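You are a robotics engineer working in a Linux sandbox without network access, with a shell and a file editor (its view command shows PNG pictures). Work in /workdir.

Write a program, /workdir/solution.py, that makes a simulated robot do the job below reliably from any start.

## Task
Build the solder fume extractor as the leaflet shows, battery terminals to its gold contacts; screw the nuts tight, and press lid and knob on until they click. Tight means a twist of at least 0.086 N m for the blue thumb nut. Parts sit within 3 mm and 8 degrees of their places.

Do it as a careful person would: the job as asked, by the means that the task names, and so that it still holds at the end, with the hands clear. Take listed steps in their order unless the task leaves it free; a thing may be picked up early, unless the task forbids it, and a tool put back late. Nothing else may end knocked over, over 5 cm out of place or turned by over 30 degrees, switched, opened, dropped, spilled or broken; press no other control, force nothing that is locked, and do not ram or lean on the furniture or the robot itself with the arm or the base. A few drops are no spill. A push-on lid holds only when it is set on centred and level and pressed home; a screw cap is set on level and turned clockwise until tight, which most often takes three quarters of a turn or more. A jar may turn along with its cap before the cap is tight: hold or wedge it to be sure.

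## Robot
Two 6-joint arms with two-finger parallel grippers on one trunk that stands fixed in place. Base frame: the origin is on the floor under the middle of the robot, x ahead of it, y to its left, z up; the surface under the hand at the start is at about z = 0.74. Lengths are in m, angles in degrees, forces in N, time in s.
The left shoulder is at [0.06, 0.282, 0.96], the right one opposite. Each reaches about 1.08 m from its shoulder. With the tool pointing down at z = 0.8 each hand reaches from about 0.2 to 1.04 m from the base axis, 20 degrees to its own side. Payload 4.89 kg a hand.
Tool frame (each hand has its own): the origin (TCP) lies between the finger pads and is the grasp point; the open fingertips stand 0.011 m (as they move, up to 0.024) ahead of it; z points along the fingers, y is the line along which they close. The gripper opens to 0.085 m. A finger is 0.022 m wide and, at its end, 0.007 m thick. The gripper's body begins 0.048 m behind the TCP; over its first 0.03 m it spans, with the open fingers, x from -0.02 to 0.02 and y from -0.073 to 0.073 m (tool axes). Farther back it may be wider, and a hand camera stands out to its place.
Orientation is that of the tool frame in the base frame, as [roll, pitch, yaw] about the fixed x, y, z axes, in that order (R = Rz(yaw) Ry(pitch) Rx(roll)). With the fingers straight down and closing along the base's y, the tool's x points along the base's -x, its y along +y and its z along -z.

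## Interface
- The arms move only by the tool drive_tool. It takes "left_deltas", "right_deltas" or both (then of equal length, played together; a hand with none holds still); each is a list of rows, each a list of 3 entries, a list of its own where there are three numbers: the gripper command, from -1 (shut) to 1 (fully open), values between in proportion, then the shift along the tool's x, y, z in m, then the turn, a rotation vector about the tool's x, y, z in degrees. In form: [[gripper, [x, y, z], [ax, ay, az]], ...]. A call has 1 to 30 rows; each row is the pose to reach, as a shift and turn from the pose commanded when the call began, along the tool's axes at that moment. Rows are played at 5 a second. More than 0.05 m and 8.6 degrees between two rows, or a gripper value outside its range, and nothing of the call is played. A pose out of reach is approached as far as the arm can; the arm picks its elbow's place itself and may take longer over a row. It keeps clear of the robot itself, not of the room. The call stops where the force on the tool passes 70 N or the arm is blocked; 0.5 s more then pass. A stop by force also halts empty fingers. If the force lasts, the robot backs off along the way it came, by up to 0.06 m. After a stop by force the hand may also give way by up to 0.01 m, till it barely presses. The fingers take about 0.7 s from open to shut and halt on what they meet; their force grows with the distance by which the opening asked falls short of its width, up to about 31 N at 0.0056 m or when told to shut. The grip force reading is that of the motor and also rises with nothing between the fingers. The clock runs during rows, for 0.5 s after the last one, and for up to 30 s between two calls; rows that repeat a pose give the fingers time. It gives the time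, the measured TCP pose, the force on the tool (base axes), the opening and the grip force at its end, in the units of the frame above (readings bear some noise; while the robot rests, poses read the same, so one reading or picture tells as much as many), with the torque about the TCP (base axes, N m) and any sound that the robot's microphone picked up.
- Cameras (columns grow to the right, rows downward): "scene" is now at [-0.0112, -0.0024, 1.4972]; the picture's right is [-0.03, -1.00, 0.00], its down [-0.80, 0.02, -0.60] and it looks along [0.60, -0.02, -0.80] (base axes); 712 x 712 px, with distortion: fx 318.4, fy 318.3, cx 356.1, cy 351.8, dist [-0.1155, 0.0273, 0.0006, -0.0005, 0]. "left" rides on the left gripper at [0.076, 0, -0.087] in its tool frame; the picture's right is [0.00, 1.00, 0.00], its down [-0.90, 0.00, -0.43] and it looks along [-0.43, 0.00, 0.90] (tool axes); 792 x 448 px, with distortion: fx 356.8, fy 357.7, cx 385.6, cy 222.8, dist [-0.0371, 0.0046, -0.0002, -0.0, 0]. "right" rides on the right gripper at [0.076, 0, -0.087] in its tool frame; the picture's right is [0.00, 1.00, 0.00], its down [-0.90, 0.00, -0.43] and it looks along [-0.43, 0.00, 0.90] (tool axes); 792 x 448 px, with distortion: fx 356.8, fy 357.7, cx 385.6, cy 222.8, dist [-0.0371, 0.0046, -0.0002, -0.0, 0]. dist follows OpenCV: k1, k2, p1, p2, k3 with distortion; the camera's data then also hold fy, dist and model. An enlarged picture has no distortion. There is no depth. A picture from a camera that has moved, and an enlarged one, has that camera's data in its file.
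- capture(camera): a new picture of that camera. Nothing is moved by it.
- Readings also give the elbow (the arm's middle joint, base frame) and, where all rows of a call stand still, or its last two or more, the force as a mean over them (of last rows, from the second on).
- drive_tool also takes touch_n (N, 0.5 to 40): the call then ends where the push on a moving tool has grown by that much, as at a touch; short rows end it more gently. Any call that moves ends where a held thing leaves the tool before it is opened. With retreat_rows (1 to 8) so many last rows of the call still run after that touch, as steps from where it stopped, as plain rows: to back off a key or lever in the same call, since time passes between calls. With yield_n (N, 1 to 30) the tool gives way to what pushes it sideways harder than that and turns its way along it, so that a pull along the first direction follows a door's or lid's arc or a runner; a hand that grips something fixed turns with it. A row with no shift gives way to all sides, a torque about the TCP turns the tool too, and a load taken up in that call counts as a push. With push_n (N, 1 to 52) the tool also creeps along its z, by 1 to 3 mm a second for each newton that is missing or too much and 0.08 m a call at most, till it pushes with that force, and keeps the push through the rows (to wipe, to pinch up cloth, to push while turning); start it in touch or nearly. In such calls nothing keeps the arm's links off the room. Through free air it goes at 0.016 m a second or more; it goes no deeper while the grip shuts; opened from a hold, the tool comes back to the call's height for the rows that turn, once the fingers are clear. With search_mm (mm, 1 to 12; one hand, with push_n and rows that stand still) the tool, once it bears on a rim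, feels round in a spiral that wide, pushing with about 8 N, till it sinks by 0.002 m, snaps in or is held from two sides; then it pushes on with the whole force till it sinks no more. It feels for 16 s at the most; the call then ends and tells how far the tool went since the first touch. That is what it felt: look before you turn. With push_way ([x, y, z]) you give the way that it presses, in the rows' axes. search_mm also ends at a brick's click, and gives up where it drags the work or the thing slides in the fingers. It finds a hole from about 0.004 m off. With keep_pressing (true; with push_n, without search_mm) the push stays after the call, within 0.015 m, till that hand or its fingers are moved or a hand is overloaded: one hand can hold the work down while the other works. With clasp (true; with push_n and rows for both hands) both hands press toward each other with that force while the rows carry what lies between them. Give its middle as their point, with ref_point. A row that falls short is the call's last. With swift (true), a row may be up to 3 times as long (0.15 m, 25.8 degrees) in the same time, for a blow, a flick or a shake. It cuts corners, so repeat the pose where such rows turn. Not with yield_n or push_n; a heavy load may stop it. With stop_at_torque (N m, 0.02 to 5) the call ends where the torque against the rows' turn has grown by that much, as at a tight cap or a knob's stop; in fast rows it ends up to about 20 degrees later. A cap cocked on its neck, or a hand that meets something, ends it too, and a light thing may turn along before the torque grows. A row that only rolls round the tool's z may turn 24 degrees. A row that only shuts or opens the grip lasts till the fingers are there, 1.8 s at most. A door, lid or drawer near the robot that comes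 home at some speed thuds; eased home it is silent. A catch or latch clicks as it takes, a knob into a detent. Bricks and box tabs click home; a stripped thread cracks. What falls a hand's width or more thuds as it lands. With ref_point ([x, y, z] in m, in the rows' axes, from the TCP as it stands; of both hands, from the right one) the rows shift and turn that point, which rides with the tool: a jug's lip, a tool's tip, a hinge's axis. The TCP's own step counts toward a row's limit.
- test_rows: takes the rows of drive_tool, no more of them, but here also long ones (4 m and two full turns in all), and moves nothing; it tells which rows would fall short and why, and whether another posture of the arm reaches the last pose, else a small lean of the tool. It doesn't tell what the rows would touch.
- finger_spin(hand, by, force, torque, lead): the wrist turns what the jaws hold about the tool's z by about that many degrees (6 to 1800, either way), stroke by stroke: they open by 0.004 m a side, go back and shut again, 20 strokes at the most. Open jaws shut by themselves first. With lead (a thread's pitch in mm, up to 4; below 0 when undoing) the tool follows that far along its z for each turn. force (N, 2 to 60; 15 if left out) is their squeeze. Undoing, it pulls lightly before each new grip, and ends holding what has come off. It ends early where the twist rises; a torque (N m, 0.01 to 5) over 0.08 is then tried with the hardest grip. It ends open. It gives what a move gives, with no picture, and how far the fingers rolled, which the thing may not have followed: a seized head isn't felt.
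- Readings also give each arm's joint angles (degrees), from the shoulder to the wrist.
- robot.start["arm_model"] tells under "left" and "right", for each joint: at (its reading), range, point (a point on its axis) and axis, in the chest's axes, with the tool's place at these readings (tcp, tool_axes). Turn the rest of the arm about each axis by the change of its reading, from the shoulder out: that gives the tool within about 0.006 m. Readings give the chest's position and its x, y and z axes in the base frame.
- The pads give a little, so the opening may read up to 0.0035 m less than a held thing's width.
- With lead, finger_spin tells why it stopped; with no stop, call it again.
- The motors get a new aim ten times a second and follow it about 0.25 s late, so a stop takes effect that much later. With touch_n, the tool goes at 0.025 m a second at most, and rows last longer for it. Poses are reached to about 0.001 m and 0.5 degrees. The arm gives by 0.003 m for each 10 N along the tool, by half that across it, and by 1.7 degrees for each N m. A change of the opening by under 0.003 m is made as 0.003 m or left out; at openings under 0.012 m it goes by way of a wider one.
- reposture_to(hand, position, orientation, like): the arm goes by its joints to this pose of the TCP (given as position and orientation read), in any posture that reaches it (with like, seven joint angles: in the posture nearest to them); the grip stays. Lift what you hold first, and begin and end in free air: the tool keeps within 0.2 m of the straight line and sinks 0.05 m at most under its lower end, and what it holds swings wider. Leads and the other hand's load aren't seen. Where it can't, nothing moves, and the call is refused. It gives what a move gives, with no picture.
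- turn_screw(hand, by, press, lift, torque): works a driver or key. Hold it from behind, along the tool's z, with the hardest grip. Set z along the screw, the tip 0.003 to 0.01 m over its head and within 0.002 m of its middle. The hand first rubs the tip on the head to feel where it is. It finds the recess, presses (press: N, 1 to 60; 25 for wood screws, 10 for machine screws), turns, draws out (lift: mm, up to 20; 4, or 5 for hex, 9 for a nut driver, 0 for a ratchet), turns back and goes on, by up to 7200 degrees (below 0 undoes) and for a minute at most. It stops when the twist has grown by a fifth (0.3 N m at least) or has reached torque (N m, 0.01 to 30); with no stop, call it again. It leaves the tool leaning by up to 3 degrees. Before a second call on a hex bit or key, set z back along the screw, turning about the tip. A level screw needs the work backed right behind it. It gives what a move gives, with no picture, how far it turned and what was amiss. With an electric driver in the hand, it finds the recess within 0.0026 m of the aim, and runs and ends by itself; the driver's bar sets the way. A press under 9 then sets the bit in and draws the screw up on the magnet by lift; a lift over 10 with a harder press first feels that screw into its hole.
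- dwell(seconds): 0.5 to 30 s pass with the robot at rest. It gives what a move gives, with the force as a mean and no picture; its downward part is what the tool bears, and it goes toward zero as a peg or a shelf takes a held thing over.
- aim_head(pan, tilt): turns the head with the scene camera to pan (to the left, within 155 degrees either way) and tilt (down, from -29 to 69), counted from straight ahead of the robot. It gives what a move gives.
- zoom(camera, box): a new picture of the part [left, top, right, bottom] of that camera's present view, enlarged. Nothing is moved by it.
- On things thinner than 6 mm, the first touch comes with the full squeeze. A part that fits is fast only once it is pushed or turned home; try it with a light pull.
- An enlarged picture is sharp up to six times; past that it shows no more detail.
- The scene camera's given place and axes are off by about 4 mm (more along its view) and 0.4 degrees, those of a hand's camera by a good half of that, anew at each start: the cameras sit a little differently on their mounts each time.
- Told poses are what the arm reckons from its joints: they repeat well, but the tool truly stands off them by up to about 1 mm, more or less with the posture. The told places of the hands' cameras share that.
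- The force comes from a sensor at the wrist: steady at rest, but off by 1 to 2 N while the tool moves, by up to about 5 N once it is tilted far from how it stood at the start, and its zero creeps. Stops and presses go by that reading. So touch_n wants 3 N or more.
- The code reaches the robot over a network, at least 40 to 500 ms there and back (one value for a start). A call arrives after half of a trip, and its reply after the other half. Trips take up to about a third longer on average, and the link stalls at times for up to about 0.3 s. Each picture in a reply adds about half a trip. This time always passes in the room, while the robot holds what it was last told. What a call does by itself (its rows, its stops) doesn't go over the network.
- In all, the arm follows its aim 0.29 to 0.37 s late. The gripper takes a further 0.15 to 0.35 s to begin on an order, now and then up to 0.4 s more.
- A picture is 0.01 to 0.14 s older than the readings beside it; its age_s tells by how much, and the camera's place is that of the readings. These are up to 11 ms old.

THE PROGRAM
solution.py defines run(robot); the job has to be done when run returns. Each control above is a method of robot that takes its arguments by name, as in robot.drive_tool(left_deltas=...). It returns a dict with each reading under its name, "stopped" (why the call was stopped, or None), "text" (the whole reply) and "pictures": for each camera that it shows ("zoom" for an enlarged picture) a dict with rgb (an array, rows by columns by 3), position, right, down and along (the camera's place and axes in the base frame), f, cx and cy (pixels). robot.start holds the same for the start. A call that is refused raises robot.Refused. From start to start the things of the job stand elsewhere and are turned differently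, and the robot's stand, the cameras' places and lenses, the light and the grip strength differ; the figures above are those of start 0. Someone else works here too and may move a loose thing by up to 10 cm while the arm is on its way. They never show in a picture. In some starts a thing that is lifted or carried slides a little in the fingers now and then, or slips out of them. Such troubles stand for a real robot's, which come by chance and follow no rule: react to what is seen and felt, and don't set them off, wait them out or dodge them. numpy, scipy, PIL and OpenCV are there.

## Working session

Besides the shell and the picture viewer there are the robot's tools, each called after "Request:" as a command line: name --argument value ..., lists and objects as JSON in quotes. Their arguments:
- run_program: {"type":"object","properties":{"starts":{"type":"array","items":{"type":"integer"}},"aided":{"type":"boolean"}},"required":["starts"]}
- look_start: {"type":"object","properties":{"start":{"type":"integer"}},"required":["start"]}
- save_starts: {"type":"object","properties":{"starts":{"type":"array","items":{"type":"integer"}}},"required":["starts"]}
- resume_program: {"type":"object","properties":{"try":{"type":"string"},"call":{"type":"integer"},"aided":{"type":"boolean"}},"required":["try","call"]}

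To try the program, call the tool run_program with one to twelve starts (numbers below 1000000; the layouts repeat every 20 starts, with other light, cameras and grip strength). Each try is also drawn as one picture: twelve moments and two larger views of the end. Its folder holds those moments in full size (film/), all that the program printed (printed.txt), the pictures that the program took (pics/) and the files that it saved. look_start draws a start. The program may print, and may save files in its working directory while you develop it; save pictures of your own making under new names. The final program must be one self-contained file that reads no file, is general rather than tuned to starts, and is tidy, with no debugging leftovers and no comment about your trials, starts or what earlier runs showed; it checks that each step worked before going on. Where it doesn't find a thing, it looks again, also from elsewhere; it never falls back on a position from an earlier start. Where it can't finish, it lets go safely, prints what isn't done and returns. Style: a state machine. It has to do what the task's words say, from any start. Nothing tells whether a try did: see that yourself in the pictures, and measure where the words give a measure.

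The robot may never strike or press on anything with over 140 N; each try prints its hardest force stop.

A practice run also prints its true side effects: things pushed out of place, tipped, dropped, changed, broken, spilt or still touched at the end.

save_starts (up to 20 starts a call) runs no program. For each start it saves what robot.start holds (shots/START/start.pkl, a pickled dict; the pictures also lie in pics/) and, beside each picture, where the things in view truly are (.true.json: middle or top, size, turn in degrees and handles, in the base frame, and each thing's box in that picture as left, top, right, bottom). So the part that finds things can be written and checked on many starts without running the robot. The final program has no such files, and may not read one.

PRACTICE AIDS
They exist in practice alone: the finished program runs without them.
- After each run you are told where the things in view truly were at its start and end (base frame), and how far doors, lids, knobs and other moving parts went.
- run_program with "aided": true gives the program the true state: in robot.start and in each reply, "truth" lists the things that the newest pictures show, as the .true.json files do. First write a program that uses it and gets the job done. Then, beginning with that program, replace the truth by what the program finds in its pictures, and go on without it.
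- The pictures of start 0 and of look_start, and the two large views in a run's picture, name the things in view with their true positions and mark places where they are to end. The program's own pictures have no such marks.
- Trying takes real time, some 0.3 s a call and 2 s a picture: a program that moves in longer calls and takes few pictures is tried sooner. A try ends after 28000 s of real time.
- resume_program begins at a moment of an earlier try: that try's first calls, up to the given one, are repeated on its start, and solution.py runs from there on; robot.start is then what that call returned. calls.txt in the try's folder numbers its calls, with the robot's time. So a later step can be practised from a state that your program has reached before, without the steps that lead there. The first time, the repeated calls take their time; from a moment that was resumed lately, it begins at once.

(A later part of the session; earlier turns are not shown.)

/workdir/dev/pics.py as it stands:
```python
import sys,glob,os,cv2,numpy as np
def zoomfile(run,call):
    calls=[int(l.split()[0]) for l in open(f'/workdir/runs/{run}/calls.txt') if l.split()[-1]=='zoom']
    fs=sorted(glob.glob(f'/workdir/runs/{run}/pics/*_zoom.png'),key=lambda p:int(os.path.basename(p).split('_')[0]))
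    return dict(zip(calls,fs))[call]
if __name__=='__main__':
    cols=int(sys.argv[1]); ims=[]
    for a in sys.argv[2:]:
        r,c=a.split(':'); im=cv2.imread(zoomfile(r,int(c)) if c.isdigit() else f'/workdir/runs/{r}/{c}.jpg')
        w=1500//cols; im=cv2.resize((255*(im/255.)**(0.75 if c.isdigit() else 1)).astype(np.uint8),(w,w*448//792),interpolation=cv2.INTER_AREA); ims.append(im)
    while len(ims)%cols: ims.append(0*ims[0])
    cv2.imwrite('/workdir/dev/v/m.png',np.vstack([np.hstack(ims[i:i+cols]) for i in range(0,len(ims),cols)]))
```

View /workdir/dev/v/m.png

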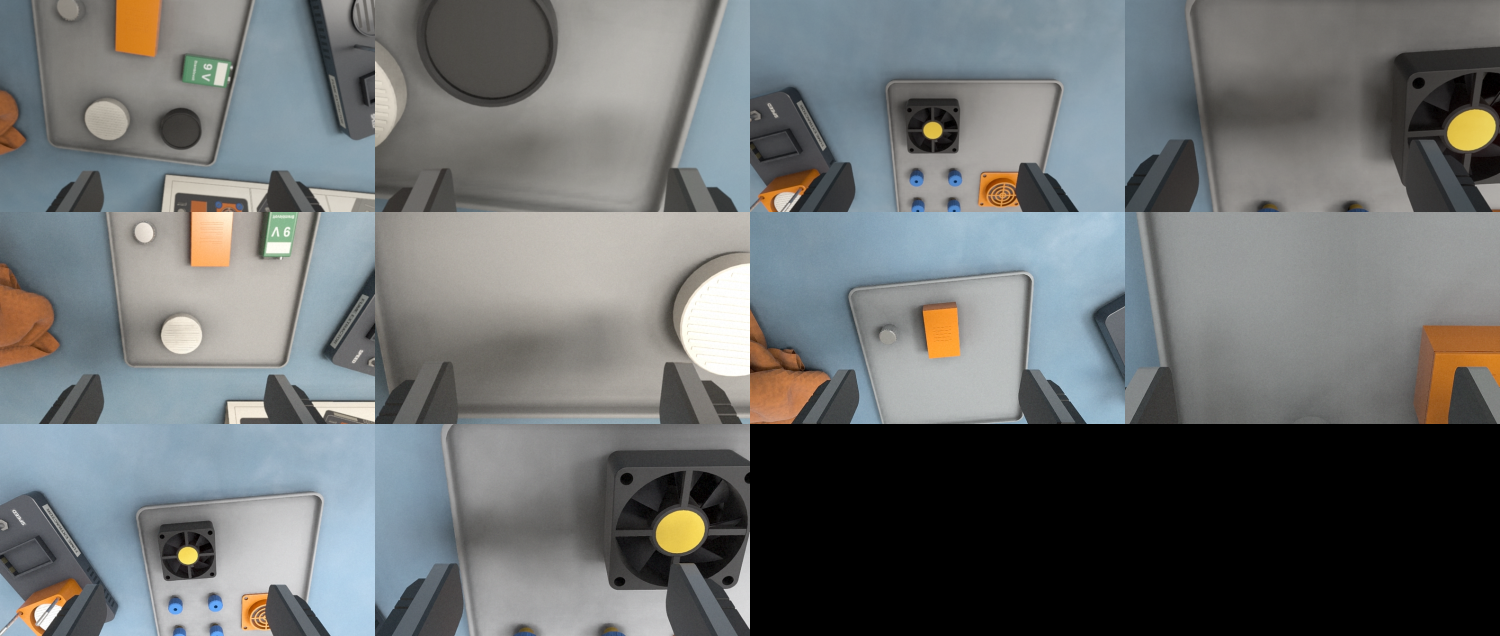

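```bash
cd /workdir; cmp solution.py dev/final_v12.py && echo same; python3 -m py_compile solution.py && echo compiles; wc -l solution.py; grep -n -i -E "open\(|truth|pickle|np\.load|imread|imwrite|\.save\(" solution.py | head; for d in runs/028_start*; do echo "== $d"; tail -n 3 $d/printed.txt; done
```

```text
same
compiles
1757 solution.py
== runs/028_start167
carbon filter: a close look doesn't show it
The fume extractor is built.
== runs/028_start185
The fume extractor is built.
== runs/028_start187
The fume extractor is built.
== runs/028_start188
dust filter: the fingers didn't close on it
The fume extractor is built.
== runs/028_start189
The fume extractor is built.
== runs/028_start190
fan: a close look doesn't show it
The fume extractor is built.
== runs/028_start191
The fume extractor is built.
== runs/028_start192
The fume extractor is built.
== runs/028_start193
The fume extractor is built.
== runs/028_start194
dust filter: a close look doesn't show it
The fume extractor is built.
== runs/028_start195
battery lid: a close look doesn't show it
The fume extractor is built.
== runs/028_start196
fan: a close look doesn't show it
The fume extractor is built.
```

```bash
cd /workdir; cat runs/028_start188/printed.txt; echo; sed -n 44,62p runs/028_start188/calls.txt | cut -c1-260; ls runs
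```

```text
dust filter: the fingers didn't close on it
The fume extractor is built.

44 100.5 s zoom
45 101.2 s zoom
46 106.5 s drive_tool
47 106.8 s zoom
48 111.2 s drive_tool
49 111.5 s zoom
50 113.3 s drive_tool
51 115.7 s drive_tool
52 117.7 s drive_tool
53 119.5 s drive_tool
54 122.7 s drive_tool
55 125.8 s drive_tool
56 126.2 s zoom
57 130.4 s drive_tool
58 130.7 s zoom
59 132.4 s drive_tool
60 134.8 s drive_tool
61 136.8 s drive_tool
62 138.8 s drive_tool
002_start0
003_start0
004_start0
004_start1
005_start0
006_start0
007_start20
007_start21
007_start22
007_start23
007_start24
007_start25
007_start26
007_start27
007_start28
007_start29
007_start30
007_start31
008_start0
009_start0
010_start32
010_start33
011_start32
012_start40
012_start41
012_start42
012_start43
012_start44
012_start45
012_start46
012_start47
012_start48
012_start49
012_start50
012_start51
013_start60
013_start61
013_start62
013_start63
013_start64
013_start65
013_start66
013_start67
013_start68
013_start69
013_start70
013_start71
014_start60
014_start61
015_start62
015_start63
015_start64
015_start65
015_start66
015_start67
015_start68
015_start69
015_start70
015_start71
016_start72
016_start73
017_start80
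018_start81
018_start82
018_start83
019_start81
019_start83
020_start84
020_start85
020_start86
020_start87
020_start88
020_start89
020_start90
020_start91
021_start100
021_start101
021_start102
021_start103
021_start104
021_start105
021_start106
021_start107
021_start108
021_start109
021_start110
021_start111
022_start132
022_start133
022_start134
022_start135
022_start136
022_start137
022_start138
022_start139
023_start112
023_start113
023_start114
023_start115
023_start116
023_start117
023_start118
023_start119
023_start120
023_start121
023_start122
023_start123
024_start152
024_start153
024_start154
024_start155
024_start156
024_start157
024_start158
024_start159
024_start160
024_start161
024_start162
024_start163
025_start152
025_start153
025_start154
025_start155
025_start156
025_start157
025_start158
025_start159
025_start160
025_start161
025_start162
025_start163
026_start164
026_start165
026_start166
026_start167
026_start168
026_start169
026_start170
026_start171
026_start172
026_start173
026_start174
026_start177
027_start175
027_start176
027_start177
027_start178
027_start179
027_start180
027_start181
027_start182
027_start183
027_start184
027_start185
027_start186
028_start167
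028_start185
028_start187
028_start188
028_start189
028_start190
028_start191
028_start192
028_start193
028_start194
028_start195
028_start196
```

```bash
cd /workdir/dev; python3 pics.py 2 028_start188:47 028_start188:49 028_start188:56 028_start188:58; ls -la v/m.png; ls /workdir/runs/028_start188/pics | sed -n 1,200p | grep -E "^0(4[6-9]|5[0-9])"
```

```text
-rw-r--r-- 1 agent agent 1371168 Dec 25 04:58 v/m.png
054_zoom.json
054_zoom.png
055_zoom.json
055_zoom.png
058_zoom.json
058_zoom.png
```

View /workdir/dev/v/m.png

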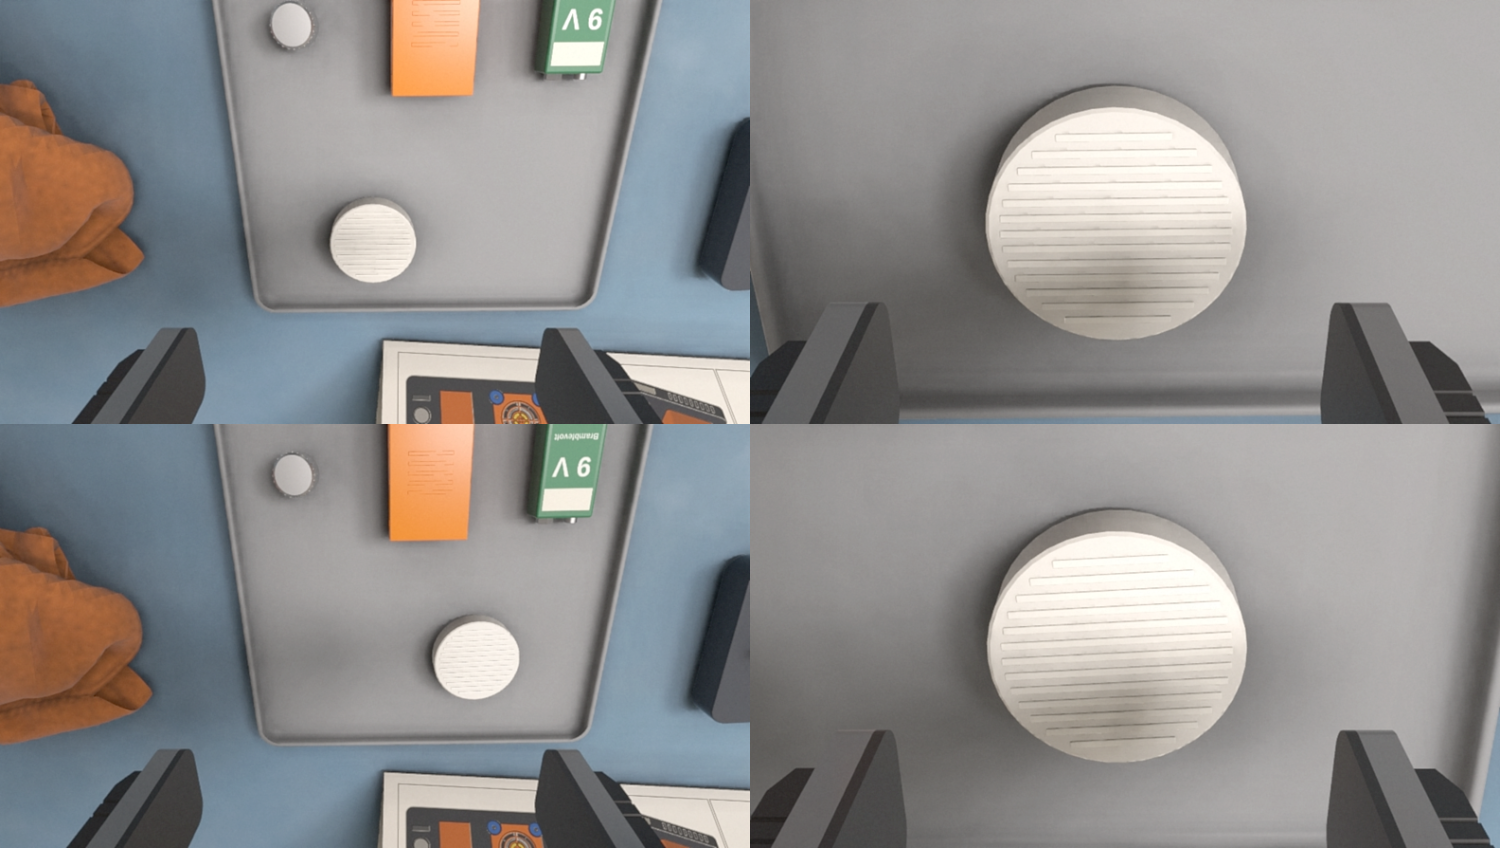

